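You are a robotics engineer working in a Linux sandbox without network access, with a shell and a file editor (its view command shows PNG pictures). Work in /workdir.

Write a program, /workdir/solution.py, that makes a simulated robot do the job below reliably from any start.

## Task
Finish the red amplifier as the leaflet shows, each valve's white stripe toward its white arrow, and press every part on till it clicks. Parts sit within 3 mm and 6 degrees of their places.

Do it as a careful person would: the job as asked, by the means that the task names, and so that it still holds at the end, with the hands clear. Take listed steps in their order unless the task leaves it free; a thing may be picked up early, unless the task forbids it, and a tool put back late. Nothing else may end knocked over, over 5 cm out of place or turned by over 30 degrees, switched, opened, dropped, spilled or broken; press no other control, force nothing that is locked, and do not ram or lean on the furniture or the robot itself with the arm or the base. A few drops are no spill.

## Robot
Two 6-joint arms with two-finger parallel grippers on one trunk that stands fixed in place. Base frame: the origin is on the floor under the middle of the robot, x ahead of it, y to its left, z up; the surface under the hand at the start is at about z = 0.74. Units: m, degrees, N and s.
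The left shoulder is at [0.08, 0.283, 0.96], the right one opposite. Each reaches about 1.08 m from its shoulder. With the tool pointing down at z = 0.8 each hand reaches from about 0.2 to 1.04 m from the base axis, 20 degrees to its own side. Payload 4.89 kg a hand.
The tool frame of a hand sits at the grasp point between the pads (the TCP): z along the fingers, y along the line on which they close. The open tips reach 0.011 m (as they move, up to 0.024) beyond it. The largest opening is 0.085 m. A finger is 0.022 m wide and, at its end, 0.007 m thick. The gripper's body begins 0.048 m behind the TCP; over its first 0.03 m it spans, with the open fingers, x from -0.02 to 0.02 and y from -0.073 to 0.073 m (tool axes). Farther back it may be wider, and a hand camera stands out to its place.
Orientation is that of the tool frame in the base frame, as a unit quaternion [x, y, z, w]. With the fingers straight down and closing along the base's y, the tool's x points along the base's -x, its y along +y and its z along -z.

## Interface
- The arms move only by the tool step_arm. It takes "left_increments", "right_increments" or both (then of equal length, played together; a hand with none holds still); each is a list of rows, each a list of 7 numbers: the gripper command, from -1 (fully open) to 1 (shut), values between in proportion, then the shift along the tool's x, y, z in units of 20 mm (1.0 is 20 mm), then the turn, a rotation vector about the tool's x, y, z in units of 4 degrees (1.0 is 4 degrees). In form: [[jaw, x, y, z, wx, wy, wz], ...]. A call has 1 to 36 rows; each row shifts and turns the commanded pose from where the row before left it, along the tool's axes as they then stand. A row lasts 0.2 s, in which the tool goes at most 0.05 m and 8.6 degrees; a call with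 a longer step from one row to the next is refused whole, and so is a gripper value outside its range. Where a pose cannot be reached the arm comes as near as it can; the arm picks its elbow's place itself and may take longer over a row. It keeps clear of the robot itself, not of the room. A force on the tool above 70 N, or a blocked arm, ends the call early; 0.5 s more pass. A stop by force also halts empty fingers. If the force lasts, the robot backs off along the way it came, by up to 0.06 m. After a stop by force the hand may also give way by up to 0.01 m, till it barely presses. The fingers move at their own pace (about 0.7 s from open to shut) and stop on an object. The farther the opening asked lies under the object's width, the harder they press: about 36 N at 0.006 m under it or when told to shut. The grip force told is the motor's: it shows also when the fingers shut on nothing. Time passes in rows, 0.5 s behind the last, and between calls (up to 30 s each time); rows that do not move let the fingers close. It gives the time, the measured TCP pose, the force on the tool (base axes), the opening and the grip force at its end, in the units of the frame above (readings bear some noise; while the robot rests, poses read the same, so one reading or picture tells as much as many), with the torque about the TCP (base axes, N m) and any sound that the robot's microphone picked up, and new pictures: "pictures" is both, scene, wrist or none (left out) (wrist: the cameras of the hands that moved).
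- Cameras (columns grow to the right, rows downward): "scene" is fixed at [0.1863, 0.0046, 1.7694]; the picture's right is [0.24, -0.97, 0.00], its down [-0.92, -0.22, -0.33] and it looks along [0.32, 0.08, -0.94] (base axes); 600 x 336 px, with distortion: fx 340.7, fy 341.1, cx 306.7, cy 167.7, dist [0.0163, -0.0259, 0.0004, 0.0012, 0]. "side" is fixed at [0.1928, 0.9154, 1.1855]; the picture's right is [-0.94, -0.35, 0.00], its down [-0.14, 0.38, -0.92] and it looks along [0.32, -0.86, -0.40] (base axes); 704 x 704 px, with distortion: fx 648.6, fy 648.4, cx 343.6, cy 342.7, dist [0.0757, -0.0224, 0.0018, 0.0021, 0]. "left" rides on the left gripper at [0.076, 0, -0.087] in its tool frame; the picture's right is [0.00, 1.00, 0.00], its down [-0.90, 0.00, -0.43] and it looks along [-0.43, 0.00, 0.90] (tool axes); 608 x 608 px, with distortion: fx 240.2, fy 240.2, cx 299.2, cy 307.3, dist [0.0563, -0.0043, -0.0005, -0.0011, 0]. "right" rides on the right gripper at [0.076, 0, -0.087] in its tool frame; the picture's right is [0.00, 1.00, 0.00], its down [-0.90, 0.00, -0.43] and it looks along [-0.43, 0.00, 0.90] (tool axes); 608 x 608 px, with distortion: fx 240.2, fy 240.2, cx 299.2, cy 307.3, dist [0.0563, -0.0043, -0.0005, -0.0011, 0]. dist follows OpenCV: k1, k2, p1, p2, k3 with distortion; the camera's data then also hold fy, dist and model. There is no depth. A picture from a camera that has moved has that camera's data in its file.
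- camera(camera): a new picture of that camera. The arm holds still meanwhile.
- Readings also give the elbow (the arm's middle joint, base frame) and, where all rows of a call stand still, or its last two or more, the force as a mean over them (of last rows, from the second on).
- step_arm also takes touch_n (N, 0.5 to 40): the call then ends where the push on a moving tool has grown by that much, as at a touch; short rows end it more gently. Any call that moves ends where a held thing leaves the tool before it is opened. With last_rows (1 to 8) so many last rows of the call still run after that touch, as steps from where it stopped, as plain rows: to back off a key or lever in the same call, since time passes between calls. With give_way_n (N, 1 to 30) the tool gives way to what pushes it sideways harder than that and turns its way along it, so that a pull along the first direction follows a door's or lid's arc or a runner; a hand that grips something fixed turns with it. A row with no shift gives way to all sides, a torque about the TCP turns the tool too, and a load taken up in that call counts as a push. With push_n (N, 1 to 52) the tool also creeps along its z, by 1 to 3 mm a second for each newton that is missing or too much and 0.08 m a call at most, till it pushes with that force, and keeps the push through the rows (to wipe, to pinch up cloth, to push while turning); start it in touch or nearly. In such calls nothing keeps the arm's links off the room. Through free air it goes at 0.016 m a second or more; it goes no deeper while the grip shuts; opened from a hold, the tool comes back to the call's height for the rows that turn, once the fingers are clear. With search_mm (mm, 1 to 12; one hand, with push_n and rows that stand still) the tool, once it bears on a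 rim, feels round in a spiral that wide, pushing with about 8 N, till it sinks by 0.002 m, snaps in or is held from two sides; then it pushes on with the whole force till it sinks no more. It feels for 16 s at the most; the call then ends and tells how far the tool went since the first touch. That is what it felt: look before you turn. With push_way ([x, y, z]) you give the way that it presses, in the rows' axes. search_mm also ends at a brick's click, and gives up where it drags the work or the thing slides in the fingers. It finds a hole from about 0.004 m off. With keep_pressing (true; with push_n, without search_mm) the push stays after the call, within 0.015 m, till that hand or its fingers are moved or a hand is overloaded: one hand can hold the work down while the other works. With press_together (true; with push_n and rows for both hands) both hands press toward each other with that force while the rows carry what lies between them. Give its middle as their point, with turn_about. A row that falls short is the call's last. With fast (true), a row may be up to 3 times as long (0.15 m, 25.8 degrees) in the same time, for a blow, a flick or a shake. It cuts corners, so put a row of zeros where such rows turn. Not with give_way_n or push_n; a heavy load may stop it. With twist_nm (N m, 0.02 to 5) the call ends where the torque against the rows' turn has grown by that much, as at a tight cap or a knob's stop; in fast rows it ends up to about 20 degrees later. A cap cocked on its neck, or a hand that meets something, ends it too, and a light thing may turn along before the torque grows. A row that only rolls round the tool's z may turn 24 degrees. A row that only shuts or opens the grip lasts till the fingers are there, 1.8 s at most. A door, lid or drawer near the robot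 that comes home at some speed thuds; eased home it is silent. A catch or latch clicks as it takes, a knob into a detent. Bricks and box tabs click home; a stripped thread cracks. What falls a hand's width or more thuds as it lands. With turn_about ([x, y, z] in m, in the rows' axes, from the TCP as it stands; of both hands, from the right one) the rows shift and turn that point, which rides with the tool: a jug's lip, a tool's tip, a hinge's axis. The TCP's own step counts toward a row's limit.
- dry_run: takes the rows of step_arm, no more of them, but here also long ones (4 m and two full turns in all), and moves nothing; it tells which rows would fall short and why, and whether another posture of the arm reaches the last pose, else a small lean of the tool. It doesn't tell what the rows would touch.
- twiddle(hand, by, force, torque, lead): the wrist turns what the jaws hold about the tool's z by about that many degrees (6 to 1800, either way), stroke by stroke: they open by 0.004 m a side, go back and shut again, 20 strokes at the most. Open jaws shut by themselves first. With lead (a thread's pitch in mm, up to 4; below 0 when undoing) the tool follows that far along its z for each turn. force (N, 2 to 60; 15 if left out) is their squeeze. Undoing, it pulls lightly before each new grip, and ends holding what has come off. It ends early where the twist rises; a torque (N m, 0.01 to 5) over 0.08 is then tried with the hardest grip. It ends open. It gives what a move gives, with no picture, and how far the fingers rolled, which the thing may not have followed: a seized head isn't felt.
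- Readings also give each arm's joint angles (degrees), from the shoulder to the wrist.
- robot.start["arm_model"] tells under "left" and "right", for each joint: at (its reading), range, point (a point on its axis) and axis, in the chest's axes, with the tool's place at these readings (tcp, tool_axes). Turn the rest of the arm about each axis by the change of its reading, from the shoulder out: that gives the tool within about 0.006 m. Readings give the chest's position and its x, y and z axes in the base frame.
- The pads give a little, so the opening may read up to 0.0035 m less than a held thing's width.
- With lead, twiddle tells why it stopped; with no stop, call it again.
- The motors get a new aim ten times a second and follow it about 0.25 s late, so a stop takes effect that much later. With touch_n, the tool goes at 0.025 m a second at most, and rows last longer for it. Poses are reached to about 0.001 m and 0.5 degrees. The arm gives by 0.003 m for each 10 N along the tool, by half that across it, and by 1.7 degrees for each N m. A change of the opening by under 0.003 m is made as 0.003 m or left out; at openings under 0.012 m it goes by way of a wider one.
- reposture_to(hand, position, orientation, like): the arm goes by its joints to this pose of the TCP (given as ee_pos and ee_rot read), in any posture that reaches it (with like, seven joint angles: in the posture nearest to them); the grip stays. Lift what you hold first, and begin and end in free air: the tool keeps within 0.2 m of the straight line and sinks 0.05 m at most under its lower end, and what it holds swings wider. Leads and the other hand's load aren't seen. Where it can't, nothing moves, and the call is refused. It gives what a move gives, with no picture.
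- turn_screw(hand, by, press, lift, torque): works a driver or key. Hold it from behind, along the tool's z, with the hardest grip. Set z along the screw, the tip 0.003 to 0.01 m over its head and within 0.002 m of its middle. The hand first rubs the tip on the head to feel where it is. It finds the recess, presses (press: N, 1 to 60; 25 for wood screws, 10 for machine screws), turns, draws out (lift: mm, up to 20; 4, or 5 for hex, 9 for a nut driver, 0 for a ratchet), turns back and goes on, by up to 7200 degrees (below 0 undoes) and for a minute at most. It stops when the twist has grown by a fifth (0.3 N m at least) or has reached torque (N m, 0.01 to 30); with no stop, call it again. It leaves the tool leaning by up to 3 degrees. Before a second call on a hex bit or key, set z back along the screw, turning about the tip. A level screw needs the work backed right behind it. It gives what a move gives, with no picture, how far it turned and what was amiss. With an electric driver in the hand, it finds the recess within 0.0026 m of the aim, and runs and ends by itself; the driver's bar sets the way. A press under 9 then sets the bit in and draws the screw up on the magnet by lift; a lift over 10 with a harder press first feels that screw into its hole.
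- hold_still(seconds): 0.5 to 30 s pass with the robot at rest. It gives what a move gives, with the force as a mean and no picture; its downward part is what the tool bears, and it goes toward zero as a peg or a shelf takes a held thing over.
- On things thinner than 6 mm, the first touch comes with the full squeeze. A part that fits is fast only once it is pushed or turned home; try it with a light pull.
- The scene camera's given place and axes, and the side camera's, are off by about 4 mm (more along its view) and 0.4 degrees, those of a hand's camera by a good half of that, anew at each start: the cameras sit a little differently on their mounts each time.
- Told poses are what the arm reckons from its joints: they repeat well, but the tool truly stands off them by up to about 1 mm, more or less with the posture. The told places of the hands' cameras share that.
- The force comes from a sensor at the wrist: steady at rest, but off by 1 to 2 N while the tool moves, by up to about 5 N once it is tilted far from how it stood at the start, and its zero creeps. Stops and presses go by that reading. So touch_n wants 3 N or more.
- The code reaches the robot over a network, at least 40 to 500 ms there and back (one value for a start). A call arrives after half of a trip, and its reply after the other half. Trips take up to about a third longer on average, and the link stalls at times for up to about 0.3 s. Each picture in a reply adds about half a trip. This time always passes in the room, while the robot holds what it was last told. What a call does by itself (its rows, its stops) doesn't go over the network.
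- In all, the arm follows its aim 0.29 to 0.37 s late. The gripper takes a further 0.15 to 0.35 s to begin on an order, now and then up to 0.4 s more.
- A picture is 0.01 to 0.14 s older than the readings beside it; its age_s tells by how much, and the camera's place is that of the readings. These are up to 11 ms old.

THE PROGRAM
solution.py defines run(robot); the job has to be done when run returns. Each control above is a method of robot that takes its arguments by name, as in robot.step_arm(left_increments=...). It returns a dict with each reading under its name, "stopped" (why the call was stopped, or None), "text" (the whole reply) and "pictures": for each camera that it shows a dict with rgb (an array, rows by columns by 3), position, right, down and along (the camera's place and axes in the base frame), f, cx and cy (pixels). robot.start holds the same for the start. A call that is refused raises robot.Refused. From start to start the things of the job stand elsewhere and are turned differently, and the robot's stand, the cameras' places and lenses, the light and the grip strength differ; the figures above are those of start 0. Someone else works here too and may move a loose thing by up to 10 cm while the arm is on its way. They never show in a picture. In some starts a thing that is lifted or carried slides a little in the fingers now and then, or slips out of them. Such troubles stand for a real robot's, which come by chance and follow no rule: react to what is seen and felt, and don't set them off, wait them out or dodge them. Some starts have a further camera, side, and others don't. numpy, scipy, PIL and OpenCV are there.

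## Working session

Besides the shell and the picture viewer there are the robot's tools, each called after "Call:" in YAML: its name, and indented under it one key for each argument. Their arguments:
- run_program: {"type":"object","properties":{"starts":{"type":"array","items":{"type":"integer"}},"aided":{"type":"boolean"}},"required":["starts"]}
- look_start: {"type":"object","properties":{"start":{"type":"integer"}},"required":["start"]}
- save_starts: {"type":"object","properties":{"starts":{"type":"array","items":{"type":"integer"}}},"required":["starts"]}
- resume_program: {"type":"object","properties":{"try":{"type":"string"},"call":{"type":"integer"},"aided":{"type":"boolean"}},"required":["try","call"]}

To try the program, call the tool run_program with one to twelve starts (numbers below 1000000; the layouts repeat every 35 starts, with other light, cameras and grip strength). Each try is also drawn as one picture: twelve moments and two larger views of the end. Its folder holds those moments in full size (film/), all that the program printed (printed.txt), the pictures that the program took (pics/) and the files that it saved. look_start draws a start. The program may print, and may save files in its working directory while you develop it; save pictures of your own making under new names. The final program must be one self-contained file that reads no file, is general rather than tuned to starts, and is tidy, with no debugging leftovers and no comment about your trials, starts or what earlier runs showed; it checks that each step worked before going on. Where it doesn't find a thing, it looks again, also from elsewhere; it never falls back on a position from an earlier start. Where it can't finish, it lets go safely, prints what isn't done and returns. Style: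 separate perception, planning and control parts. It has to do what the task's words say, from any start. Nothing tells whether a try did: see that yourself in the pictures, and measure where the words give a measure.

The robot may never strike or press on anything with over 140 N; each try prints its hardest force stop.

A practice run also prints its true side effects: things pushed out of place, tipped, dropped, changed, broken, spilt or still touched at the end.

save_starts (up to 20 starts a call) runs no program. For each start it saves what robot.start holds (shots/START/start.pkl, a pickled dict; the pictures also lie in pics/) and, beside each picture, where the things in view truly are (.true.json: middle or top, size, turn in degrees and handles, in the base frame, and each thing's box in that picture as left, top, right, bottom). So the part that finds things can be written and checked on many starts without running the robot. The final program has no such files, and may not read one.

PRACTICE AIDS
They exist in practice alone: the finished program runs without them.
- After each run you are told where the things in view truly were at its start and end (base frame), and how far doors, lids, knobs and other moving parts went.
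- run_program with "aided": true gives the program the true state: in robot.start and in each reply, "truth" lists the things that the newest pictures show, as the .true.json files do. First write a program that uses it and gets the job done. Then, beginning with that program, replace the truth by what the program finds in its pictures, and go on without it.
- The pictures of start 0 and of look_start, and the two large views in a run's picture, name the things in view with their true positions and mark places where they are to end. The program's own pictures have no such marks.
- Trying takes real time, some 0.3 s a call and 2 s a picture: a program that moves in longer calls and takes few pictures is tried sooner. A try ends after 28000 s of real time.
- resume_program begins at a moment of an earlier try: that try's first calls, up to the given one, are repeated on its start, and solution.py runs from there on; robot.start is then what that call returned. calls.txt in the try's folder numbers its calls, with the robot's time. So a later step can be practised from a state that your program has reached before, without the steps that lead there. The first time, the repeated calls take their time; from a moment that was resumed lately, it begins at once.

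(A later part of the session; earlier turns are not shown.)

```bash
cd /workdir/dev; cat src/24_parts* src/26_held* src/28_bench*
```

```text
def resting_height(shape, centres, axes, boards):
    """How high the centres of round parts lie when they are lowered onto the table and the boards."""
    rotations, heights = frame(axes, ASKEW * MM - UP), np.zeros(len(centres))
    for angle, along in product((0, 45, -45, 90, -90, 180), np.linspace(-0.5, 0.5, 5)):
        offsets = rotations @ (shape.radius * direction(angle) + along * shape.length * UP)
        ground = np.full(len(centres), TABLE)
        for thing in boards:
            _, x, _, y, _, top = thing.shape.boxes[0].ravel()
            p = np.abs(thing.local(centres + offsets))
            ground[(p[:, 0] < x) & (p[:, 1] < y)] = TABLE + top
        heights = np.maximum(heights, ground - offsets[:, 2])
    return heights


def stances(shape, places, boards):
    """The poses in which a round part may rest over the places: lying or propped, upright, and tilted."""
    around = np.arange(0, 360, 45.0 if shape in KNOBS else 15.0)
    ways = [(around, (90, 74, 106) if shape in SHIELDS else [90]), ([0], [0])] + [(around, [30])] * (shape in KNOBS)
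    for bearings, leans in ways:
        centres = np.repeat(places, len(bearings), 0)
        axes = np.array([direction(np.tile(bearings, len(places)), lean) for lean in leans])
        heights = np.array([resting_height(shape, centres, leaning, boards) for leaning in axes])
        centres[:, 2] = heights.min(0)
        if leans == [0]:
            centres[:, 2] = upright_height(shape, centres[:, 2] - shape.length / 2)
        yield centres, frame(axes[heights.argmin(0), np.arange(len(centres))], ASKEW)


def upright_height(shape, ground):
    """How high an upright part's centre is over ground of a height: on a board, valves and the jack stand in holes."""
    sunk = 7 * MM if shape in VALVES else -2 * MM if shape is JACK else 0
    return ground + shape.length / 2 - sunk * (ground > TABLE + MM)


def part_candidates(shape, views, places, boards, count=12):
    """Likely poses of a round part whose middle lies over one of the places."""
    found = []
    for centres, rotations in stances(shape, places, boards):
        scores = match(shape, views, centres, rotations, 2.5 * MM, 2)
        seeds = best_apart(scores, np.hstack([centres, 0.03 * rotations[:, :, 2]]), count, 0.016)
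        found += refine([Thing(shape, centres[i], rotations[i]) for i in seeds], views, 2.5 * MM, 7, 5, 1.5 * MM, free=True)
    found.sort(key=lambda part: -part.score)
    return polish(found[:count] + [flipped(part) for part in found[:count // 2] if abs(part.axis[2]) < 0.7], views)


def flipped(part):
    return replace(part, rotation=part.rotation * [1, -1, -1])


def polish(parts, views):
    return refine(parts, views, 1.5 * MM, 3 if parts[0].shape.length > 0.03 else 7, 8, 0.9 * MM, free=True)


def at_rest(part, views, boards):
    """The part laid level or stood upright on the table or a board, if the views allow that."""
    grounds = TABLE + np.array([0] + [board.shape.boxes[0, 2, 1] for board in boards if board.distance(part.centre) < 0.045])
    if abs(part.axis[2]) < 0.2:
        axis, heights = unit(part.axis * [1, 1, 0]), grounds + part.shape.radius
    elif abs(part.axis[2]) > 0.96:
        axis, heights = UP * np.sign(part.axis[2]), upright_height(part.shape, grounds)
    else:
        return part
    seeds = [Thing(part.shape, np.append(part.centre[:2], height), frame(axis, ASKEW)) for height in heights]
    rested = max(refine(seeds, views, 1.2 * MM, 2, 8, 0.9 * MM), key=lambda seed: seed.score)
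    return replace(rested, score=max(rested.score, part.score)) if rested.score > 0.75 * part.score else part


def overlap(a, b):
    """Whether two round parts would have to share room."""
    core = a.at(np.linspace(-1, 1, 7)[:, None] * UP * max(a.shape.length / 2 - a.shape.radius * 0.7, 0))
    return b.distance(core).min() < 0.5 * a.shape.radius


def choose_parts(candidates, wanted):
    """The best set of candidates, at most one for each wanted shape, of which no two overlap."""
    candidates = sorted(candidates, key=lambda part: -part.score)
    clash = [[a is b or overlap(a, b) or overlap(b, a) for b in candidates] for a in candidates]
    beams = [(0.0, ())]
    for shape in wanted:
        beams += [(total + (part.score + 0.05) * (part.shape.length + 0.2), chosen + (i,)) for total, chosen in beams
                  for i, part in enumerate(candidates) if part.shape is shape and not any(clash[i][j] for j in chosen)]
        beams = sorted({(round(total, 9), tuple(sorted(chosen))) for total, chosen in beams}, reverse=True)[:300]
    return [candidates[i] for i in beams[0][1]]


def busy_places(views, middle, half, solid):
    """Places on the table near `middle` where the views show edges and no solid thing stands."""
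    grid = level_grid(5 * MM, TABLE + 0.02, middle[:2], (half, half))
    busy = cv2.blur(np.maximum(top_map(views, "busy", grid), top_map(views, "busy", grid + 0.02 * UP)), (5, 5))
    return grid[(busy > 0.08) & (clearance(grid, solid) > 6 * MM)
                & (np.linalg.norm((grid - middle)[..., :2], axis=-1) < half)]


def symmetry(views, centre, axis, radii, half_length):
    """How well the edges that run along an axis, at these distances from it, mirror each other in all views alike."""
    marks = 0
    for view in views:
        across = np.append(-radii[::-1], radii)[:, None] * unit(np.cross(axis, view.eye - centre))
        points = centre + across + np.linspace(-half_length, half_length, 40)[:, None, None] * axis
        marks += np.maximum(view.edge_at(points, axis), 0) / len(views)
    return np.mean(marks * marks[:, ::-1])


def centre_cameras(views):
    """Take out the sideways error of the camera that views a gripper: the fingers are mirror images."""
    between = [view for view in views if abs(unit(view.eye)[1]) < 0.3]

    def evenness(shift):
        for view in views:
            view.set_mount(np.array([shift, 0, 0, 0, 0, 0]))
        return symmetry(between, np.zeros(3), UP, np.linspace(0.008, 0.035, 55), 0.025)

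    evenness(max(np.arange(-4, 4.05, 0.1) * MM, key=evenness))


def between_pads(part, slides, swings):
    """Poses that a part takes as it slides (x, z) and swings between the pads, in the tool frame."""
    moves = np.array(list(product(*slides, swings)))
    return part.centre * [1, 0, 1] + moves[:, [0, 0, 1]] * [1, 0, 1], turn([0, 1, 0], moves[:, 2]) @ part.rotation


def fit_in_hand(held, views, shapes):
    """Which of the shapes the fingers hold and how, from views all round it in the tool frame."""
    centre_cameras(views)
    held = replace(held, rotation=frame(held.axis * [1, 0, 1], [0, 1, 0]))
    family = [shape for shape in dict.fromkeys(shapes) if shape.radius == held.shape.radius]
    found = []
    for shape, seed in product(family, [held] if held.shape in KNOBS else [held, flipped(held)]):
        part = replace(seed, shape=shape)
        for slide, swing, steps in ((18 * MM, 45, 13), (3 * MM, 8, 7), (MM, 3, 5)):
            steps = np.linspace(-1, 1, steps)
            centres, rotations = between_pads(part, [slide * steps] * 2, swing * steps)
            scores = match(shape, views, centres, rotations, max(slide / 8, MM))
            scores -= 2 * np.linalg.norm(centres - held.centre, axis=1) + 0.001 * angle_between(rotations[:, :, 2], held.axis) ** 0.75
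            part = Thing(shape, centres[scores.argmax()], rotations[scores.argmax()], scores.max())
        found.append(part)
    part = max(found, key=lambda part: part.score + 0.04 * (part.shape is held.shape))
    if abs(part.axis[2]) > 0.9:
        side_on = [view for view in views if abs(unit(view.eye)[1]) > 0.3]
        outline = part.shape.radius + np.linspace(-0.6, 0.6, 5) * MM
        for slide, swing in ((2.4 * MM, 3), (0.4 * MM, 1)):
            steps = np.linspace(-1, 1, 13)
            centres, rotations = between_pads(part, [slide * steps, [0]], swing * steps)
            axes = rotations[:, :, 2]
            scores = [symmetry(side_on, *pose, outline, part.shape.length / 2) for pose in zip(centres, axes)]
            best = np.argmax(scores / (1 + (angle_between(axes, held.axis) / 4) ** 2))
            part = replace(part, centre=centres[best], rotation=rotations[best])
    return part


def centre_on_disc(valve, views):
    """The valve slid along the pads till the ends of its mica disc match all views; these are centred on it too."""
    step = 0.1 * MM
    sides, heights = np.arange(-160, 161) * step, np.arange(15.5, 21.1, 0.25) * MM - valve.shape.length / 2
    slides, shifts = np.meshgrid(np.arange(-35, 36) * step, np.arange(-10, 11) * step)
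    acrosses, total = [unit(np.cross(valve.axis, view.eye - valve.centre)) for view in views], 0
    for view, across in zip(views, acrosses):
        points = valve.at(heights[:, None, None] * UP) + sides[:, None] * across
        light = np.log(view.read("light", view.project(points)) + 20)
        ridge = np.tanh(np.maximum(2 * light[5:-5] - light[:-10] - light[10:], 0) / 0.6)
        rise = gaussian_filter(ridge, (1.5, 5), (0, 1))
        ends = np.sqrt(np.maximum(rise[:, :-184], 0) * np.maximum(-rise[:, 184:], 0))    # it is 18.4 mm wide
        total += np.array([np.interp(slides * across[0] + shifts, sides[92:-92], row) for row in ends])
    best = total.max(0).argmax()
    for view, across in zip(views, acrosses):
        view.eye = view.eye - shifts.flat[best] * across
    return valve.shifted([slides.flat[best], 0, 0])


def find_stripe(valve, views):
    """The valve turned so that its x axis points to its white stripe; the score tells how plainly that shows."""
    h, angles = valve.shape.length / 2, np.arange(360.0)
    points = valve.at(10.6 * MM * direction(angles)[:, None] + np.arange(21.5 * MM - h, h - 0.009, 0.5 * MM)[:, None] * UP)
    rises, weight = np.zeros(360), np.full(360, 0.02)
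    for view in views:
        pixels = view.project(points)
        clear, light = view.read("clear", pixels), view.read("light", pixels)
        clear = np.minimum(np.roll(clear, 8, 0), np.roll(clear, -8, 0))
        rise = (gaussian_filter1d(light, 3.5, 0, 1, mode="wrap") * clear).sum(1) / np.maximum(clear.sum(1), 0.1)
        facing = dot(direction(angles), unit(valve.local(view.eye) * [1, 1, 0]))
        trust = np.maximum(facing - 0.5, 0) ** 2 * np.minimum(clear.sum(1) / 6, 1)
        rises += trust * rise
        weight += trust
    rises = gaussian_filter1d(rises / weight, 2, mode="wrap")
    begins, ends = np.roll(rises, 22), -np.roll(rises, -23)    # the stripe is 45 degrees wide
    plainness = np.sqrt(np.maximum(begins, 0) * np.maximum(ends, 0))
    return replace(valve.rolled(angles[plainness.argmax()] + 0.5), score=plainness.max())


def stripe_edges(valve, view, twist):
    """Pixels along both edges of a valve's stripe, from near its tip down over the dome, and their outward normals."""
    radii, depths = (np.interp(np.linspace(0.1, 3, 40), range(4), knots)[:, None] * MM
                     for knots in ((2, 7.6, 10.6, 10.6), (0, 3.2, 7.5, 16)))
    sides = np.array([[-1], [1]])
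    pixels = view.project(valve.at(radii * direction(twist + 22.5 * sides) + (valve.shape.length / 2 - depths) * UP))
    along = np.gradient(pixels, axis=1)
    return pixels.ravel(), (-1j * sides * along / np.abs(along)).ravel()


def steepest_fall(view, pixels, normals):
    """Near each pixel: where the light falls most steeply along its normal, and a weight for how steeply."""
    steps = np.arange(-30, 31) / 10
    light = view.read("light", pixels[:, None] + steps * normals[:, None])
    fall = np.maximum(-gaussian_filter(light, (1, 5), (0, 1), mode="nearest"), 1e-6)
    peak = steps[np.argmax(fall * np.exp(-(steps / 1.7) ** 2), axis=1)]
    weights = fall ** 2 * np.exp(-(steps - peak[:, None]) ** 2)
    steepness = weights.max(1) / np.percentile(weights.max(1), 70)
    return pixels + normals * (weights @ steps) / weights.sum(1), np.minimum(steepness, 1) ** 0.25


def stripe_twist(valve, views):
    """How far the stripe of a standing valve is turned from its x axis, and how plainly it shows, from 0 to 1.

    The stripe tapers over the dome toward the axis, so its outline tells this wherever the valve stands.
    """
    twists, steps = np.arange(-24, 25, 3.0), np.arange(-12, 13) * 0.7
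    shifts, scores = (steps[:, None] + 1j * steps).ravel(), []
    for view in views:
        pixels, normals = np.stack([stripe_edges(valve, view, twist) for twist in twists], axis=1)
        inside, outside = (view.read("light", pixels + way * normals + shifts[:, None, None]) + 20 for way in (-0.9, 0.9))
        scores.append(np.tanh(np.log(inside / outside) / 0.6).mean(-1))
    best = np.max(scores, axis=1).sum(0).argmax()
    scores = np.array(scores)[:, :, best]

    def outlines(x):    # x holds the twist, the stripe's glare in pixels, and each view's shift
        edges = [stripe_edges(valve, view, x[0]) for view in views]
        return [(pixels + x[1] * normals + complex(*shift), normals)
                for (pixels, normals), shift in zip(edges, np.reshape(x[2:], (-1, 2)))]

    x = np.array([twists[best], 0, *shifts[scores.argmax(1)].view(float)])
    for _ in range(4):
        falls = [steepest_fall(view, *outline) for view, outline in zip(views, outlines(x))]

        def misfit(x):
            gaps = np.concatenate([((pixels - found) / normals).real * weights
                                   for (pixels, normals), (found, weights) in zip(outlines(x), falls)])
            return np.append(gaps / (1 + (gaps / 0.25) ** 2) ** 0.35, x[1])

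        x = least_squares(misfit, x, max_nfev=20).x
    return x[0], scores.max(1).mean()


def hole_contrast(knob, views):
    """How much darker the middle of a knob's head is than the ring round it; a doubtful value if no view faces it."""
    contrasts = []
    for view in views:
        if dot(unit(view.eye - knob.centre), knob.axis) > 0.55:
            ring, middle = (view.read("light", view.project(knob.at(radius * direction(np.arange(0, 360, 20.0)) + 9 * MM * UP)))
                            for radius in (7.5 * MM, 1.5 * MM))
            contrasts.append(np.log((np.median(ring) + 3) / (np.median(middle) + 3)))
    return np.mean(contrasts or [0.25])


def head_up(knob, views):
    """The knob with its ends told apart: the foot has the hole."""
    return min(knob, flipped(knob), key=lambda way: hole_contrast(way, views))


class Bench:
    """What is known of the table and the things on it."""

    def __init__(self):
        self.amplifier = self.leaflet = self.valve_board = self.knob_board = None
        self.floor = self.wall = self.clutter = self.litter = None
        self.fitted = []          # parts that are home, in the amplifier's frame
        self.missing = list(KIT)
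        self.candidates = []      # guesses at loose parts
        self.parts = []           # the guesses that fit together best
        self.laid = None          # the part that a hand last put down

    def map(self, views):
        """Find the fixtures in views of the whole table; tell whether all of them show plainly."""
        floor, square = find_floor(views)
        self.amplifier = amplifier = find_fixture(AMPLIFIER, views, floor, "red", 0.043, 0.17)
        self.leaflet = find_fixture(LEAFLET, views, floor, "red", 0.035, 0.05, [amplifier])
        self.knob_board = find_fixture(KNOB_BOARD, views, floor, "wood", 0.012, 0.11, [amplifier])
        self.valve_board = find_fixture(VALVE_BOARD, views, floor, "wood", 0.012, 0.13, [amplifier, self.knob_board])
        known = [amplifier, self.leaflet, self.knob_board, self.valve_board]
        self.wall, self.floor = find_wall(floor, square, self.leaflet)
        self.clutter = find_clutter([view.without(known + [self.floor]) for view in views])
        self.litter = find_litter(views)
        self.keep([self.laid] if self.laid else [])
        return min(thing.score for thing in known) > 0.7

    @property
    def boards(self):
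        return [self.valve_board, self.knob_board]

    @property
    def home(self):
        return [self.amplifier @ part for part in self.fitted]

    @property
    def fixtures(self):
        return [self.amplifier, self.leaflet, self.wall, self.clutter, *self.boards, *self.home]

    @property
    def things(self):
        return self.fixtures + self.parts

    def keep(self, candidates):
        self.candidates = candidates
        self.parts = choose_parts(candidates, self.missing)

    def mark_laid(self, part):
        self.laid = replace(part, score=0.3)
        self.keep(self.candidates + [self.laid])

    def mark_fitted(self, part):
        self.fitted.append(part)
        self.missing.remove(part.shape)
        self.keep(self.candidates)

    def forget(self, part):
        if self.laid and overlap(part, self.laid):
            self.laid = None
        self.keep([other for other in self.candidates if not overlap(other, part) and not overlap(part, other)])

    def kin(self, shape, strays):
        """The missing shapes that may lie near one of this shape: those of its board, and others if they may have strayed."""
        return [other for other in dict.fromkeys(self.missing) if strays or board_of(other) is board_of(shape)]

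    def on_deck(self, part):
        return bool(self.amplifier.distance(np.append(part.centre[:2], TABLE + 0.02)) < 0)

    def is_likely(self, part):
        """Whether a guess is worth keeping. The amplifier's own sockets and spindles look much like parts."""
        if not self.on_deck(part) or self.laid and overlap(part, self.laid):
            return part.score > 0.02
        x, y, _ = self.amplifier.local(part.centre) / MM
        to_socket = min(np.hypot(x - a, y - b) for a in SOCKET_X for b in (SOCKET_Y, CONTROL_Y))
        return part.score > 0.27 and (abs(part.axis[2]) < 0.8 or to_socket > 15)

    def find_parts(self, views, shapes, middle, half, count, on_deck=False):
        """Look within `half` of a place for loose parts of some shapes."""
        beyond = copy(self.floor)
        beyond.gap = beyond.gap + 0.02    # a part may overhang the table's edge
        solid = [self.leaflet, self.clutter, beyond, *self.home] + [self.amplifier] * (not on_deck)
        views = [view.without(solid) for view in views]
        places, grounds = busy_places(views, middle, half, solid), self.boards + [self.amplifier] * on_deck
        found = [part for shape in shapes if len(places) for part in part_candidates(shape, views, places, grounds, count)]
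        for part in found:
            if part.shape in KNOBS and self.laid and overlap(part, self.laid) and dot(part.axis, self.laid.axis) < -0.7:
                part.rotation = flipped(part).rotation    # a knob's ends were told apart in the hand
        self.keep([part for part in found if self.is_likely(part)] + [
            part for part in self.candidates
            if part.shape not in shapes or np.linalg.norm((part.centre - middle)[:2]) > half])
        return views, grounds

    def free_spots(self, near):
        """Places on the bare table for a part, the roomiest and nearest first."""
        grid = level_grid(0.015, TABLE, (0.52, 0), (0.26, 0.5)).reshape(-1, 3)
        space = np.minimum(clearance(grid, self.things + [self.floor, self.litter]), 0.07)
        space += 0.2 * np.minimum(clearance(grid, [self.amplifier, self.leaflet, self.floor]), 0.13)
        merit = space - 0.04 * np.linalg.norm(grid - near, axis=1)
        return grid[best_apart(merit, grid, 25, 0.03)]


def board_of(shape):
    return VALVE_BOARD if shape in VALVES + SHIELDS else KNOB_BOARD
```

```bash
cd /workdir/dev; cat src/30_body* src/32_grasp* src/34_plan*
```

```text
# ---------------------------------------------------------------------------------------------
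# Planning
# ---------------------------------------------------------------------------------------------

CAMERA = np.array([0.0757, 0.0, -0.087])    # in the tool frame
FULLY_OPEN = 0.085
DOWN = frame(-UP, [-1, 0, 0])


def wrist_of(hand, centre, axis):
    """The wrist's centre seen from the arm's base, the arm's heading, and the axes of joints 2 and 5."""
    wrist = centre - 0.242 * axis - [0.06, 0.42 * SIDE[hand], 0.96]
    radius = np.maximum(np.hypot(wrist[..., 0], wrist[..., 1]), 0.134)
    heading = bearing_of(wrist) + SIDE[hand] * np.degrees(np.arcsin(0.134 / radius))
    hinge = direction(heading + 90)
    return wrist, heading, hinge, unit(np.cross(axis, hinge))


def posture(hand, pose):
    """For tool poses: the elbow's bend, the wrist's bend, the tool's roll, and points along the forearm."""
    wrist, heading, hinge, knuckle = wrist_of(hand, pose.centre, pose.axis)
    end = wrist - 0.1 * knuckle
    out, up = dot(end, direction(heading)), end[..., 2]
    bend = np.arccos(np.clip((out ** 2 + up ** 2 - 0.425 ** 2 - 0.392 ** 2) / (2 * 0.425 * 0.392), -1, 1))
    lean = np.arctan2(out, up) - np.arctan2(0.392 * np.sin(bend), 0.425 + 0.392 * np.cos(bend))
    elbow = 0.425 * direction(heading, np.degrees(lean))
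    x = pose.rotation[..., 0]
    roll = SIDE[hand] * np.arctan2(dot(np.cross(knuckle, x), pose.axis), -dot(knuckle, x))
    inner = direction(heading) * out[..., None] + UP * up[..., None]
    links = np.stack([wrist, end, inner, 0.75 * inner + 0.25 * elbow, (inner + elbow) / 2], -2)
    return (np.degrees(bend), angle_between(-SIDE[hand] * pose.axis, hinge), np.degrees(roll),
            links + [0.06, 0.42 * SIDE[hand], 0.96])


def reach_margin(hand, pose):
    """By how many degrees the arm stays within the useful range of its joints and off the other shoulder."""
    elbow, wrist, roll, links = posture(hand, pose)
    off_shoulder = np.linalg.norm(links[..., 0, :] - [0.08, -0.283 * SIDE[hand], 0.96], axis=-1) - 0.28
    return np.min([elbow - 12, 157 - elbow, wrist - 20, 160 - wrist, 173 - np.abs(roll), 150 * off_shoulder], axis=0)


def glide(hand, start, goal, step=0.045, sweep=8.0):
    """Poses along a straight line from start to goal, on which the last joint turns evenly."""
    first, last = posture(hand, start)[2], posture(hand, goal)[2]
    for count in range(int(np.linalg.norm(goal.centre - start.centre) / step) + 1, 200):
        t = np.linspace(0, 1, count + 1)
        centres = start.centre + t[:, None] * (goal.centre - start.centre)
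        axes = unit(start.axis + t[:, None] * (goal.axis - start.axis))
        rotations = frame(axes, -wrist_of(hand, centres, axes)[3]) @ turn(UP, -SIDE[hand] * (first + t * (last - first)))
        if np.degrees(Rotation.from_matrix(rotations[:-1].mT @ rotations[1:]).magnitude().max()) < sweep:
            break
    return Pose(centres[1:], rotations[1:])


def tip_reach(opening):
    """How far the fingertips stand beyond the TCP."""
    return np.sqrt(0.0575 ** 2 - (opening / 2 - 0.0057) ** 2) - 0.033


@lru_cache
def finger_balls(opening):
    """The fingers' ends as small balls (x, y, z, radius) in the tool frame."""
    balls = [(x, y, -z, 1) for x in (-10, -5, 0, 5, 10) for y in (1, 6) for z in (1, 6)]
    balls += [(x, 3.5, -z, 3.5) for x in (-7.5, 0, 7.5) for z in (12, 19, 26, 33)]
    balls += [(x, 10, -z, 4) for x in (-3, 3) for z in (11, 18, 25, 32)]
    balls += [(x, y, -44, 8) for x in (-7, 7) for y in (10, 25)]
    balls = np.array(balls) * MM + [0, opening / 2, tip_reach(opening), 0]
    return np.vstack([balls, balls * [1, -1, 1, 1]])


def finger_corners(opening):
    """The corners of each finger's outline, in the tool frame."""
    corners = np.array(list(product((-12, 12), (0, 10), (1, -50)))) * MM + [0, opening / 2, tip_reach(opening)]
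    return corners, corners * [1, -1, 1]


BODY_BALLS = MM * np.array(
    [(x, y, z, 11) for x in (-9, 9) for y, z in product((-64, -43, -21, 0, 21, 43, 64), (-59, -76))]
    + [(0, y, -40, 17) for y in (-52, 52)] + [(0, 0, z, 42) for z in (-105, -135, -165, -195)]
    + [(x, y, -100, 21) for x in (55, 82) for y in (-8, 8)]
    + [(-44, y, z, 12) for y in (-9, 9) for z in (-88, -106)] + [(-44, 0, -178, 14)])


def gripper_balls(opening):
    return np.vstack([finger_balls(round(opening, 4)), BODY_BALLS])


def part_balls(part):
    """Balls that fill a round part."""
    radius = min(part.shape.radius, part.shape.length / 2)
    points = part.at(np.linspace(-1, 1, 5)[:, None] * UP * (part.shape.length / 2 - 0.7 * radius))
    return np.column_stack([points, np.full(5, part.shape.radius)])


class Balls:
    """Balls as an obstacle."""

    def __init__(self, pose, balls):
        self.centres, self.radii = pose.at(balls[:, :3]), balls[:, 3]

    def distance(self, points):
        return np.min([np.linalg.norm(points - c, axis=-1) - r for c, r in zip(self.centres, self.radii)], axis=0)


def room(poses, balls, things):
    """The least gap between balls that ride on the poses and the things or the table."""
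    points = poses.at(balls[:, :3])
    return np.min(np.minimum(clearance(points, things), points[..., 2] - TABLE) - balls[:, 3], axis=-1)


def arm_room(hand, poses, things):
    """The least gap between the wrist and forearm and the things or the table."""
    links = posture(hand, poses)[3]
    return np.min(np.minimum(clearance(links, things), links[..., 2] - TABLE), axis=-1) - 0.07


def plan_routes(hand, start, goal, balls, things):
    """Ways from start to goal that keep clear, as lists of waypoints: the straight one, then ever higher ones."""
    need = min(0.015, 0.7 * room(start, balls, things), 0.7 * room(goal, balls, things)) - MM
    routes = [[goal]]
    for height in (0.9, 0.97, 1.04, 1.11):
        above = [pose.shifted(UP * max(height - pose.centre[2], 0)) for pose in (start, goal)]
        middle = (above[0].centre + above[1].centre) / 2
        routes += [[*above, goal], [above[0], Pose(np.array([0.45, *middle[1:]]), goal.rotation), above[1], goal]]
    for route in routes:
        legs = [glide(hand, a, b, 0.015) for a, b in zip([start] + route, route)]
        if all(room(leg, balls, things).min() > need and arm_room(hand, leg, things).min() > 0 for leg in legs):
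            yield route



@dataclass
class Grasp:
    pose: Pose
    width: float
    opening: float
    merit: float
    firm: bool    # fit for working on the part; else it only serves to lay the part out in the open


def top_grip(shape):
    """How far down from its head a part is best gripped, and how far at the least."""
    best, least = {SHORT_VALVE: (18, 17), TALL_VALVE: (32, 20), SHORT_SHIELD: (22, 14), TALL_SHIELD: (30, 14),
                   JACK: (16, 11)}.get(shape, (13, 8))
    return best * MM, least * MM


def tool_on(spin, pitch, along, depth, width):
    """Tool poses in a round part's frame. Pitch 0 comes from the head, 90 from the side that spin names.

    The fingers' middle line meets the part's axis at `along`, and their tips end `depth` past that point.
    """
    z, y = -direction(spin, pitch), direction(np.add(spin, 90))
    centre = np.multiply.outer(along, UP) + z * np.asarray(depth - tip_reach(width))[..., None]
    return Pose(centre, frame(z, np.cross(y, z)))


def end_grasps(shape, end):
    """Grasps of a standing part by the end that is up (1 for the head): poses, width, worths and firmness."""
    best, least = top_grip(shape)
    if end < 0:
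        best, least = np.clip(shape.length - least - 2 * MM, 7 * MM, 0.03), 7 * MM
    spin, lean, depth = np.array(list(product(range(0, 360, 15), (0, 14, -14, 27, -27), np.linspace(least, best, 4)))).T
    poses = tool_on(spin, 90 - 90 * end + lean, end * (shape.length - depth) / 2, depth / 2, 2 * shape.radius)
    return poses, 2 * shape.radius, 6 * depth / best - (lean != 0) * (3 + 0.05 * np.abs(lean)), lean == 0


def second_grips(held):
    """How a second hand can grip a part from its head, across the fingers of the first.

    Return the part turned so that its x axis points to the first hand, the grip's depth, and the tool's poses.
    """
    shape, (best, least) = held.shape, top_grip(held.shape)
    part = Pose(held.centre, frame(held.axis, np.cross([0, np.copysign(1, held.axis[0]), 0], held.axis)))
    fingers = finger_balls(2 * shape.radius)
    points, radii = part.local(fingers[:, :3]), fingers[:, 3]
    in_the_way = (np.abs(points[:, 0]) < shape.radius + 0.02) & (np.abs(points[:, 1]) - radii < 17.5 * MM)
    depth = min(best, shape.length / 2 - np.max((points[:, 2] + radii)[in_the_way], initial=-1) - 2 * MM)
    grips = part @ tool_on(np.array([90, -90]), 0, np.full(2, shape.length / 2), depth, 2 * shape.radius)
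    balls, body = gripper_balls(2 * shape.radius + 0.02), Balls(Pose(np.zeros(3), np.eye(3)), BODY_BALLS)
    gaps = np.min(body.distance(grips.at(balls[:, :3])) - balls[:, 3], axis=-1)
    return part, depth, grips[(gaps > 0) & (depth > least - 2 * MM)]


@lru_cache
def side_grasps(shape):
    """Grasps across a lying part. A firm one is deep and leaves the head free for the other hand."""
    h, (best, least) = shape.length / 2, top_grip(shape)
    rows, foot, width = [], -h + 7 * MM * (shape in VALVES), 2 * shape.radius
    frees = [*np.linspace(least, min(best + 0.012, shape.length - 9 * MM), 5) + 2 * MM, least / 2, -2 * MM, -7 * MM]
    depths = np.unique(np.minimum(np.arange(1, 15, 2.6) * MM, shape.radius - 2 * MM))
    for pitch, depth, free, roll in product((90, 72, 108, 125), depths, frees, (0.0, 180.0)):
        sine, slant = np.sin(np.radians(pitch)), abs(np.tan(np.radians(pitch - 90)))
        along = h - free - 11 * MM / sine - slant * (depth if pitch > 90 else shape.radius + 8 * MM)
        touch = min(along + 11 * MM / sine, h) - max(along - 11 * MM / sine, foot)
        if touch > min(12 * MM, 0.35 * shape.length):
            held = tool_on(0, pitch, along, depth, width).rolled(roll).inverse() @ Thing(shape, np.zeros(3), np.eye(3))
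            _, second, grips = second_grips(held)
            firm = depth > 2.5 * MM and second > least - 0.5 * MM and len(grips.centre) > 0
            worth = (0.4 * (min(depth / MM, 6) + depth / MM) + 0.1 * touch / MM - 0.03 * abs(pitch - 90)
                     - 0.02 * abs(along / MM) + (2 * second / best if firm else -3))
            rows += [(spin, pitch, roll, along, depth, firm, worth - 0.02 * abs(spin))
                     for spin in (0, 10, -10, 18, -18, 25, -25, 31, -31)]
    spin, pitch, roll, along, depth, firm, worth = np.array(rows).T
    return tool_on(spin, pitch, along, depth, width).rolled(roll), width, worth, firm > 0


def length_grasps(shape):
    """Grasps of a lying part by its two ends, for where something close beside it bars the fingers."""
    spin, roll, aside, depth = np.array(list(product(range(-36, 37, 12), (90, 270), range(-6, 7, 2), (8, 6, 4)))).T
    poses = tool_on(spin, 90, 0 * depth, depth * MM, shape.length).rolled(roll)
    worth = 0.6 * np.minimum(depth, 6) - 0.02 * np.abs(spin) - 0.15 * np.abs(aside)
    return poses.shifted(poses.rotation[:, :, 0] * aside[:, None] * MM), shape.length, worth, depth < 0


def plan_grasps(hand, part, fixtures, parts, tried=(), give=0.0):
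    """Grasps of a part that keep clear of everything else, or within `give` of clear; the best come first.

    Those that are like one that was tried count for less.
    """
    fixtures, near, parts = ([thing for thing in things if thing is not part and thing.distance(part.centre) < span]
                             for things, span in ((fixtures, 0.5), (fixtures, 0.12), (parts, 0.12)))
    standing = abs(part.axis[2]) > 0.65
    kinds = [end_grasps(part.shape, np.sign(part.axis[2]))] if standing else [side_grasps(part.shape), length_grasps(part.shape)]
    grasps = []
    for inner, width, worth, firm in kinds:
        poses = Pose(part.centre, frame(part.axis, UP + MM * ASKEW)) @ inner
        reach = np.minimum(reach_margin(hand, poses), reach_margin(hand, poses.ahead(-0.06)))
        body = np.minimum(room(poses, BODY_BALLS, fixtures + parts) - 2 * MM, arm_room(hand, poses, fixtures)) + give
        worth = worth + 0.1 * np.minimum(reach, 15) - 0.02 * angle_between(poses.axis, -UP)
        for old in tried:
            worth -= 4 * np.exp(-np.sum(((poses.centre - old.centre) / 0.006) ** 2, 1)
                                - np.sum((poses.rotation - old.rotation) ** 2, (1, 2)) / 0.15)
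        usable = (reach > 0) & (body > 0)
        poses, worth, firm = poses[usable], worth[usable], firm[usable]

        def finger_room(opening, back):
            balls, way = finger_balls(opening), poses.ahead(-back)
            return np.minimum(room(way, balls, near), room(way, balls, parts) + 0.7 * MM) + give

        shut = np.minimum(finger_room(width, 0), body[usable])
        for opening in np.minimum(width + np.array([16, 11, 7]) * MM, FULLY_OPEN):
            gap = np.min([shut] + [finger_room(opening, back) for back in (0, 0.012, 0.03)], axis=0) / MM
            merit = worth + 1.5 * np.minimum(gap, 2) + 0.3 * np.minimum(gap, 6) + 0.15 * (opening - width) / MM
            grasps += [Grasp(poses[i], width, opening, merit[i], firm[i]) for i in np.flatnonzero(gap > 0.2)]
    return sorted(grasps, key=lambda grasp: -grasp.merit)[:40]


@dataclass(eq=False)
class Seat:
    """Where a part goes, in the amplifier's frame, and how it meets its place."""
    name: str
    part: Thing     # a valve's x axis points to its stripe
    entry: float    # this far over its seat, the part begins to pass what takes it
    caught: float   # if it first touches lower than this, it is in and only wants pressing


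def seat(name, shape, x, y, z, entry, caught):
    return Seat(name, Thing(shape, np.array([x, y, z]) * MM, turn(UP, -90.0)), entry * MM, caught * MM)


STEPS = [
    seat("short valve", SHORT_VALVE, 0, SOCKET_Y, 60.5, 20, 6),
    seat("left tall valve", TALL_VALVE, -64, SOCKET_Y, 71.5, 20, 6),
    seat("right tall valve", TALL_VALVE, 64, SOCKET_Y, 71.5, 20, 6),
    seat("short shield", SHORT_SHIELD, 0, SOCKET_Y, 68, 46, 8),
    seat("left tall shield", TALL_SHIELD, -64, SOCKET_Y, 79, 68, 8),
    seat("right tall shield", TALL_SHIELD, 64, SOCKET_Y, 79, 68, 8),
    seat("volume knob", VOLUME_KNOB, -64, CONTROL_Y, 54, 13, 9.7),
    seat("tone knob", TONE_KNOB, 0, CONTROL_Y, 54, 13, 9.7),
    seat("jack adapter", JACK, 64, CONTROL_Y, 42, 32, 25),
]


def usable(hand, poses, balls, things, gap):
    """Which poses the arm reaches with the given gap between the tool and the things."""
    return (reach_margin(hand, poses) > 2) & (room(poses, balls, things) > gap) & (arm_room(hand, poses, things) > 0)


def viewing_pose(target, toward, distance, bearing):
    """The tool pose whose camera sees a target from a direction, in the middle of its clear field."""
    rotation = frame(-np.asarray(toward), bearing)
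    return Pose(target + unit(toward) * np.asarray(distance)[..., None] - rotation @ CAMERA, rotation)


def plan_vantages(hand, target, distance, bearing, lean, things, yaw=180.0):
    """Tool poses for a look at a target, as near as can be to the wish, with nothing in the way."""
    swing, tilt, farther, spin = np.array(list(product(
        (0, 25, -25, 50, -50, 90, -90), (1, 0.6, 0.2), (1, 1.15, 1.35, 1.6), range(-180, 180, 45)))).T
    toward = direction(bearing + swing, lean * tilt)
    poses = viewing_pose(target, toward, distance * farther, direction(yaw + spin))
    sight = clearance(target + toward[:, None] * np.linspace(0.03, 0.15, 7)[:, None], things).min(1)
    cost = np.abs(swing) / 50 + 2 * (1 - tilt) + 4 * farther + np.abs(spin) / 150 - 100 * np.minimum(sight, 0.015)
    good = usable(hand, poses, gripper_balls(FULLY_OPEN), things, 0.02)
    return [poses[i] for i in np.argsort(cost) if good[i]][:12]


def meeting_places(hand):
    """Poses in free air for a part on which both hands work, the handiest first.

    The z axis leans toward the hand, and the x axis points to the other one.
    """
    side = SIDE[hand]
    for lean, swing, z, x, y in product((45, 25, 65, 90), (0, 25, -25), (0.95, 1.03), (0.48, 0.4, 0.58), (0, 0.1, -0.1)):
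        yield Pose(np.array([x, y, z]), turn(UP, swing) @ frame(direction(90 * side, lean), [0, -side, 0.01]))


def plan_showings(hand, held, things):
    """Four poses, a quarter turn apart, in which a hand shows its part, and one for the other hand to look from."""
    balls = gripper_balls(FULLY_OPEN)
    for place in meeting_places(hand):
        tool = Pose(place.centre, frame(-place.axis, place.rotation[:, 0])).ahead(-held.centre[2])
        roll = posture(hand, tool)[2]
        shows = tool.rolled(SIDE[hand] * (roll - np.sort(wrap(roll + np.arange(0, 360, 90))).clip(-171, 171)))
        shows.centre = np.tile(tool.centre, (4, 1))
        viewer = viewing_pose(place.centre, place.rotation[:, 0], 0.13, place.axis)
        if usable(hand, shows, balls, things, 0.03).all() and usable(OTHER[hand], viewer, balls, things, 0.02):
            yield list(shows), viewer


def is_upright(held):
    """Whether a part sits in the fingers as it is to be fitted: along the tool, head in, and deep enough."""
    depth = tip_reach(2 * held.shape.radius) - held.centre[2] + held.shape.length / 2
    best, least = top_grip(held.shape)
    return held.axis[2] < -0.98 and abs(held.centre[0]) < 7 * MM and least - 3 * MM < depth < best + 7 * MM


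def plan_handovers(hand, held, things):
    """Poses of the giving and the taking hand."""
    part, _, grips = second_grips(held)
    balls = gripper_balls(0.06)
    for place in meeting_places(OTHER[hand]):
        giver = place @ part.inverse()
        for taker in sorted(giver @ grips, key=lambda pose: pose.rotation[0, 0]):
            if usable(hand, giver, balls, things, 0.03) and usable(OTHER[hand], taker, balls, things, 0.03):
                yield giver, taker


def plan_fittings(hand, held, place, things):
    """Poses of a part in its place, turned as it may be, that leave the hand room; the best come first."""
    rolls = np.array([0, 1, -1, 2, -2.0]) if held.shape in VALVES else np.arange(0, 360, 15.0)
    poses = Pose(place.centre, place.rotation).rolled(rolls) @ held.inverse()
    gap = np.min([room(poses.ahead(-back), gripper_balls(2 * held.shape.radius + 0.012), things) for back in (0, 0.04)], 0)
    reach = reach_margin(hand, poses)
    merit = np.minimum(gap, 0.012) / MM + 0.1 * np.minimum(reach, 30) if len(rolls) > 5 else -np.abs(rolls)
    good = (reach > 0) & (gap > -4 * MM) & (arm_room(hand, poses, things) > 0)
    return [rolls[i] for i in np.argsort(-merit) if good[i]]


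def plan_layings(hand, held, opening, spots, things):
    """Tool poses that set a held part down on one of the spots: standing if it is held along the tool, else lying."""
    standing = abs(held.axis[2]) > 0.8
    up = -np.sign(held.axis[2]) * held.axis if standing else held.axis * held.axis[2] - UP
    rest = Pose(held.centre, frame(up, [1, 0.01, 0]))
    for spot in spots:
        height = held.shape.length / 2 if standing else held.shape.radius
        poses = Pose(spot + height * UP, turn(UP, np.arange(0, 360, 30.0))) @ rest.inverse()
        good = usable(hand, poses.shifted(0.02 * UP), gripper_balls(opening), things, 0.008)
        yield from sorted(poses[good], key=lambda pose: -reach_margin(hand, pose))[:2]
```

```bash
cd /workdir; ls; ls -d */ | head -50; cat dev/sl.py; cat dev/x_log.py; cat dev/x3.py
```

```text
dev
pics
runs
shots
solution.py
start0
summ.py
dev/
pics/
runs/
shots/
start0/
# the unusual lines of run logs
import sys,re,glob
for d in sys.argv[1:]:
  for f in sorted(glob.glob(f'/workdir/runs/{d}*/log.txt')):
    print('==',f.split('/')[-2]); L=open(f).read().splitlines(); pecks=0; maps=0; srch=0
    for l in L:
        show=False
        if 'feel 4 ' in l: pecks+=1; last=l; continue
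        if '] fit ' in l or 'put_down' in l:
            if pecks>1: print('      pecks',pecks)
            pecks=0; show='put_down' in l or 'False' in l
        elif 'map_table' in l: maps+=1; show=maps>2 or min(map(float,re.findall(r' (-?\d\.\d\d)',l)[:4]))<0.8
        elif 'calibrate' in l: show=False
        elif '] search' in l: srch+=1; show=srch>2
        elif 'look_closely' in l:
            e=re.search(r'(-?\d\.\d\d) err \[([^\]]*)\]',l); show='NOT' in l or not e or float(e[1])<0.3 or max(abs(float(x)) for x in e[2].split())>2
        elif '] pick' in l: show='LOOSE' in l or float(re.search(r' m(-?[\d.]+)',l)[1])<8
        elif '] inspect' in l:
            e=re.search(r'err \[([^\]]*)\]',l); show=not e or max(abs(float(x)) for x in e[1].split())>2.5 or ('valve' in l and 1<float(re.search(r'(-?[\d.]+) x-?\d+',l)[1])<6)
        elif 'hand_over' in l: show='None' in l
        elif 'check_amp' in l:
            show='False' in l or float(l.split('True')[1].split()[0])<0.5
        elif 'as was asked' in l and '! call' in l or 'snap' in l or 'feel 30' in l or 'is fitted' in l: show=False
        elif ' disc ' in l: a,b=map(float,l.split()[1::2]); show=abs(a-b)>1
        elif ' twist ' in l: q=l.split(); show=abs(float(q[1])-float(q[4]))>2 or abs(float(q[4]))>2.5 or float(q[2])<0.7
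        elif ' seek ' in l: show=True; l=l[:l.rindex('[')]
        elif 'holes' in l: a,b=map(float,l.split()[1:]); show=abs(a-b)<0.15
        else: show=True
        if show: print(re.sub(r'\s+',' ',l).replace('[ ','[')[:170])


_log=open('log.txt','w'); _p=print
def print(*a): _p(*a,file=_log,flush=True)
np.set_printoptions(precision=4, suppress=True, linewidth=200)
import pickle

import time, traceback
TRUTH={}; NPIC=[0]; NCALL=[0]; REC=[]; CLOCK=[0]
TN={'short valve':'short valve','tall valve':'tall valve','short shield':'short valve shield','tall shield':'tall valve shield','volume knob':'volume knob','tone knob':'tone knob','jack adapter':'jack adapter','amplifier':'headphone amplifier'}
SEATED={}
def seated(seen):
    A=seen.get('headphone amplifier') or TRUTH.get('headphone amplifier')
    if not A: return
    A=A[0]; amp=Pose(np.array([*A['centre'][:2],TABLE]),turn(UP,float(A['yaw'])))
    for s in STEPS:
        for t in seen.get(TN[s.part.shape.name],[]):
            e=(amp.local(np.array(t['centre']))-s.part.centre)*1000
            if np.linalg.norm(e)<8: SEATED[s.name]='%.0f,%.0f,%.0f'%tuple(e)+(' yaw%+.0f'%wrap(t['yaw']-A['yaw']) if s.part.shape in VALVES else '')
class Spy:
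    def __init__(s,r): s.r=r; s.start=r.start; s.Refused=r.Refused
    def __getattr__(s,k):
        def f(**kw):
            NCALL[0]+=1; x=getattr(s.r,k)(**kw); CLOCK[0]=x.get('time_s') or CLOCK[0]
            if k=='camera':
                NPIC[0]+=1; seen={}
                for t in x.get('truth') or []: seen.setdefault(t['name'],[]).append(t)
                TRUTH.update(seen); seated(seen)
            if k=='step_arm' and (x.get('heard') or x['stopped'] and kw.get('touch_n',12)>6 and 'search_mm' not in kw): print('      ! call',NCALL[0],x.get('heard'),(x['stopped'] or '')[:130])
            return x
        return f
def tr(p):
    T=TRUTH.get(TN[p.shape.name])
    if not T: return ''
    t=min(T,key=lambda t:np.linalg.norm(t['centre']-p.centre)); e=(p.centre-t['centre'])*1000
    if p.shape is AMPLIFIER: return 'err %s %.1f'%(e[:2].round(1),wrap(bearing_of(p.rotation[:,0])-t['yaw']))
    return 'err %s tilt %s yaw %s'%(e.round(1),t['tilt'],t['yaw'])
def ds(x):
    if isinstance(x,Thing): return '%s %s %s %.2f'%(x.shape.name,(x.centre*1000).round(1),x.axis.round(2),x.score)
    if isinstance(x,Arm): return x.hand
    if isinstance(x,Grasp): return 'grasp w%.0f o%.0f m%.1f %s axis %s'%(x.width*1000,x.opening*1000,x.merit,'firm' if x.firm else 'LOOSE',x.pose.axis.round(2))
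    if isinstance(x,(Seat,Shape)): return x.name
    return str(x)
def hook(cls,name,after):
    f=getattr(cls,name)
    def g(self,*a,**k):
        c=NCALL[0]; r=f(self,*a,**k); print('  [%d-%d p%d t%.0f] %s'%(c,NCALL[0],NPIC[0],CLOCK[0],name),after(self,r,*a)); return r
    setattr(cls,name,g)
hook(Job,'map_table',lambda j,r:' '.join('%.2f'%t.score for t in j.bench.fixtures[:2]+j.bench.boards)+' wall %.3f '%(0.5+j.bench.wall.distance(np.array([.5,0,.8])))+tr(j.bench.amplifier))
hook(Job,'calibrate',lambda j,r,a:'%s %s %s'%(a.hand,(a.mount*[1e3,1e3,1e3,57,57,57]).round(1),tr(j.bench.amplifier)))
hook(Job,'search',lambda j,r,s:'%s %d '%(s.name,j.effort-1)+' | '.join('%s %.2f'%(p.shape.name,p.score) for p in j.bench.parts))
hook(Job,'look_closely',lambda j,r,a,g:'%s %s %s'%(a.hand,ds(r) if r else 'NOT '+ds(g),tr(r or g)))
hook(Job,'pick',lambda j,r,a,p:'%s %s width %.1f'%(a.hand,ds(r),a.width*1000))
hook(Job,'put_down',lambda j,r,a:ds(j.bench.laid))
hook(Job,'hand_over',lambda j,r,a:'%s %s'%(ds(r),r and ds(r.held)))
hook(Job,'inspect',lambda j,r,a:'%s %s x%.0f %s'%(a.hand,ds(a.held),bearing_of(a.held.rotation[:,0]),tr(a.pose@a.held)))
hook(Job,'check_amplifier',lambda j,r,a,v,d:'%s %.2f %s'%(r,j.bench.amplifier.score,tr(j.bench.amplifier)))
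hook(Job,'follow_amplifier',lambda j,r,a:tr(j.bench.amplifier))
hook(Arm,'tug',lambda a,r:r)
hook(Job,'fit',lambda j,r,a,s:'%s %s'%(r,s.name))
hook(Job,'recover',lambda j,r:'')
_feel=Arm.feel
def feel(s,goal,force=4.0,step=0.004):
    r=_feel(s,goal,force,step)
    if step<0.003 or r: print('      feel',force,r,((s.pose.centre-goal.centre)*1000).round(1),s.read('ft_force').round(0))
    return r
Arm.feel=feel
_seek=Arm.seek
def seek(s):
    p=s.pose; _seek(s); print('      seek',((s.pose.centre-p.centre)*1000).round(1),s.read('ft_force').round(0),(s.reply['stopped'] or '')[25:100])
Arm.seek=seek
_look=Arm.look
def look(s,*a):
    v=_look(s,*a); v.info=dict(n=NPIC[0],hand=s.hand,mount=s.mount.copy()); return v
Arm.look=look
_fih=fit_in_hand
def fit_in_hand(held,views,shapes):
    told=[(v.told,v.info) for v in views]; r=_fih(held,views,shapes)
    REC.append(dict(kind='hand',prior=(held.shape.name,held.centre,held.rotation),out=(r.shape.name,r.centre,r.rotation),views=told,truth=dict(TRUTH)))
    pickle.dump(REC,open('rec.pkl','wb')); return r
_hu=head_up
_st=stripe_twist
def stripe_twist(k,v):
    r=_st(k,v); t=min(TRUTH[TN[k.shape.name]],key=lambda t:np.linalg.norm(t['centre']-k.centre)); e=wrap(t['yaw']-90-bearing_of(k.rotation[:,0]))
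    print('      twist %.1f %.2f true %.1f'%(*r,e),((k.centre-t['centre'])*1000).round(0),t['tilt'])
    REC.append(dict(kind='twist',valve=(k.shape.name,k.centre,k.rotation),info=[w.info for w in v],true=e,t=t)); pickle.dump(REC,open('rec.pkl','wb')); return r
_cd=centre_on_disc
def centre_on_disc(k,v):
    r=_cd(k,v); print('      disc %.1f -> %.1f'%(k.centre[0]*1000,r.centre[0]*1000)); return r
def head_up(k,v):
    print('      holes %.2f %.2f'%(hole_contrast(k,v),hole_contrast(flipped(k),v))); return _hu(k,v)
_run=run
def run(robot):
    t=time.time()
    try: _run(Spy(robot))
    except Exception: print(traceback.format_exc())
    Spy(robot).camera(camera='scene'); print('SEATED %d'%len(SEATED),' | '.join('%s'%SEATED.get(s.name,'-') for s in STEPS))
    print('END real %.0f cpu %.0f sim %.0f calls %d pics %d'%(time.time()-t,time.process_time(),CLOCK[0],NCALL[0],NPIC[0]))
```

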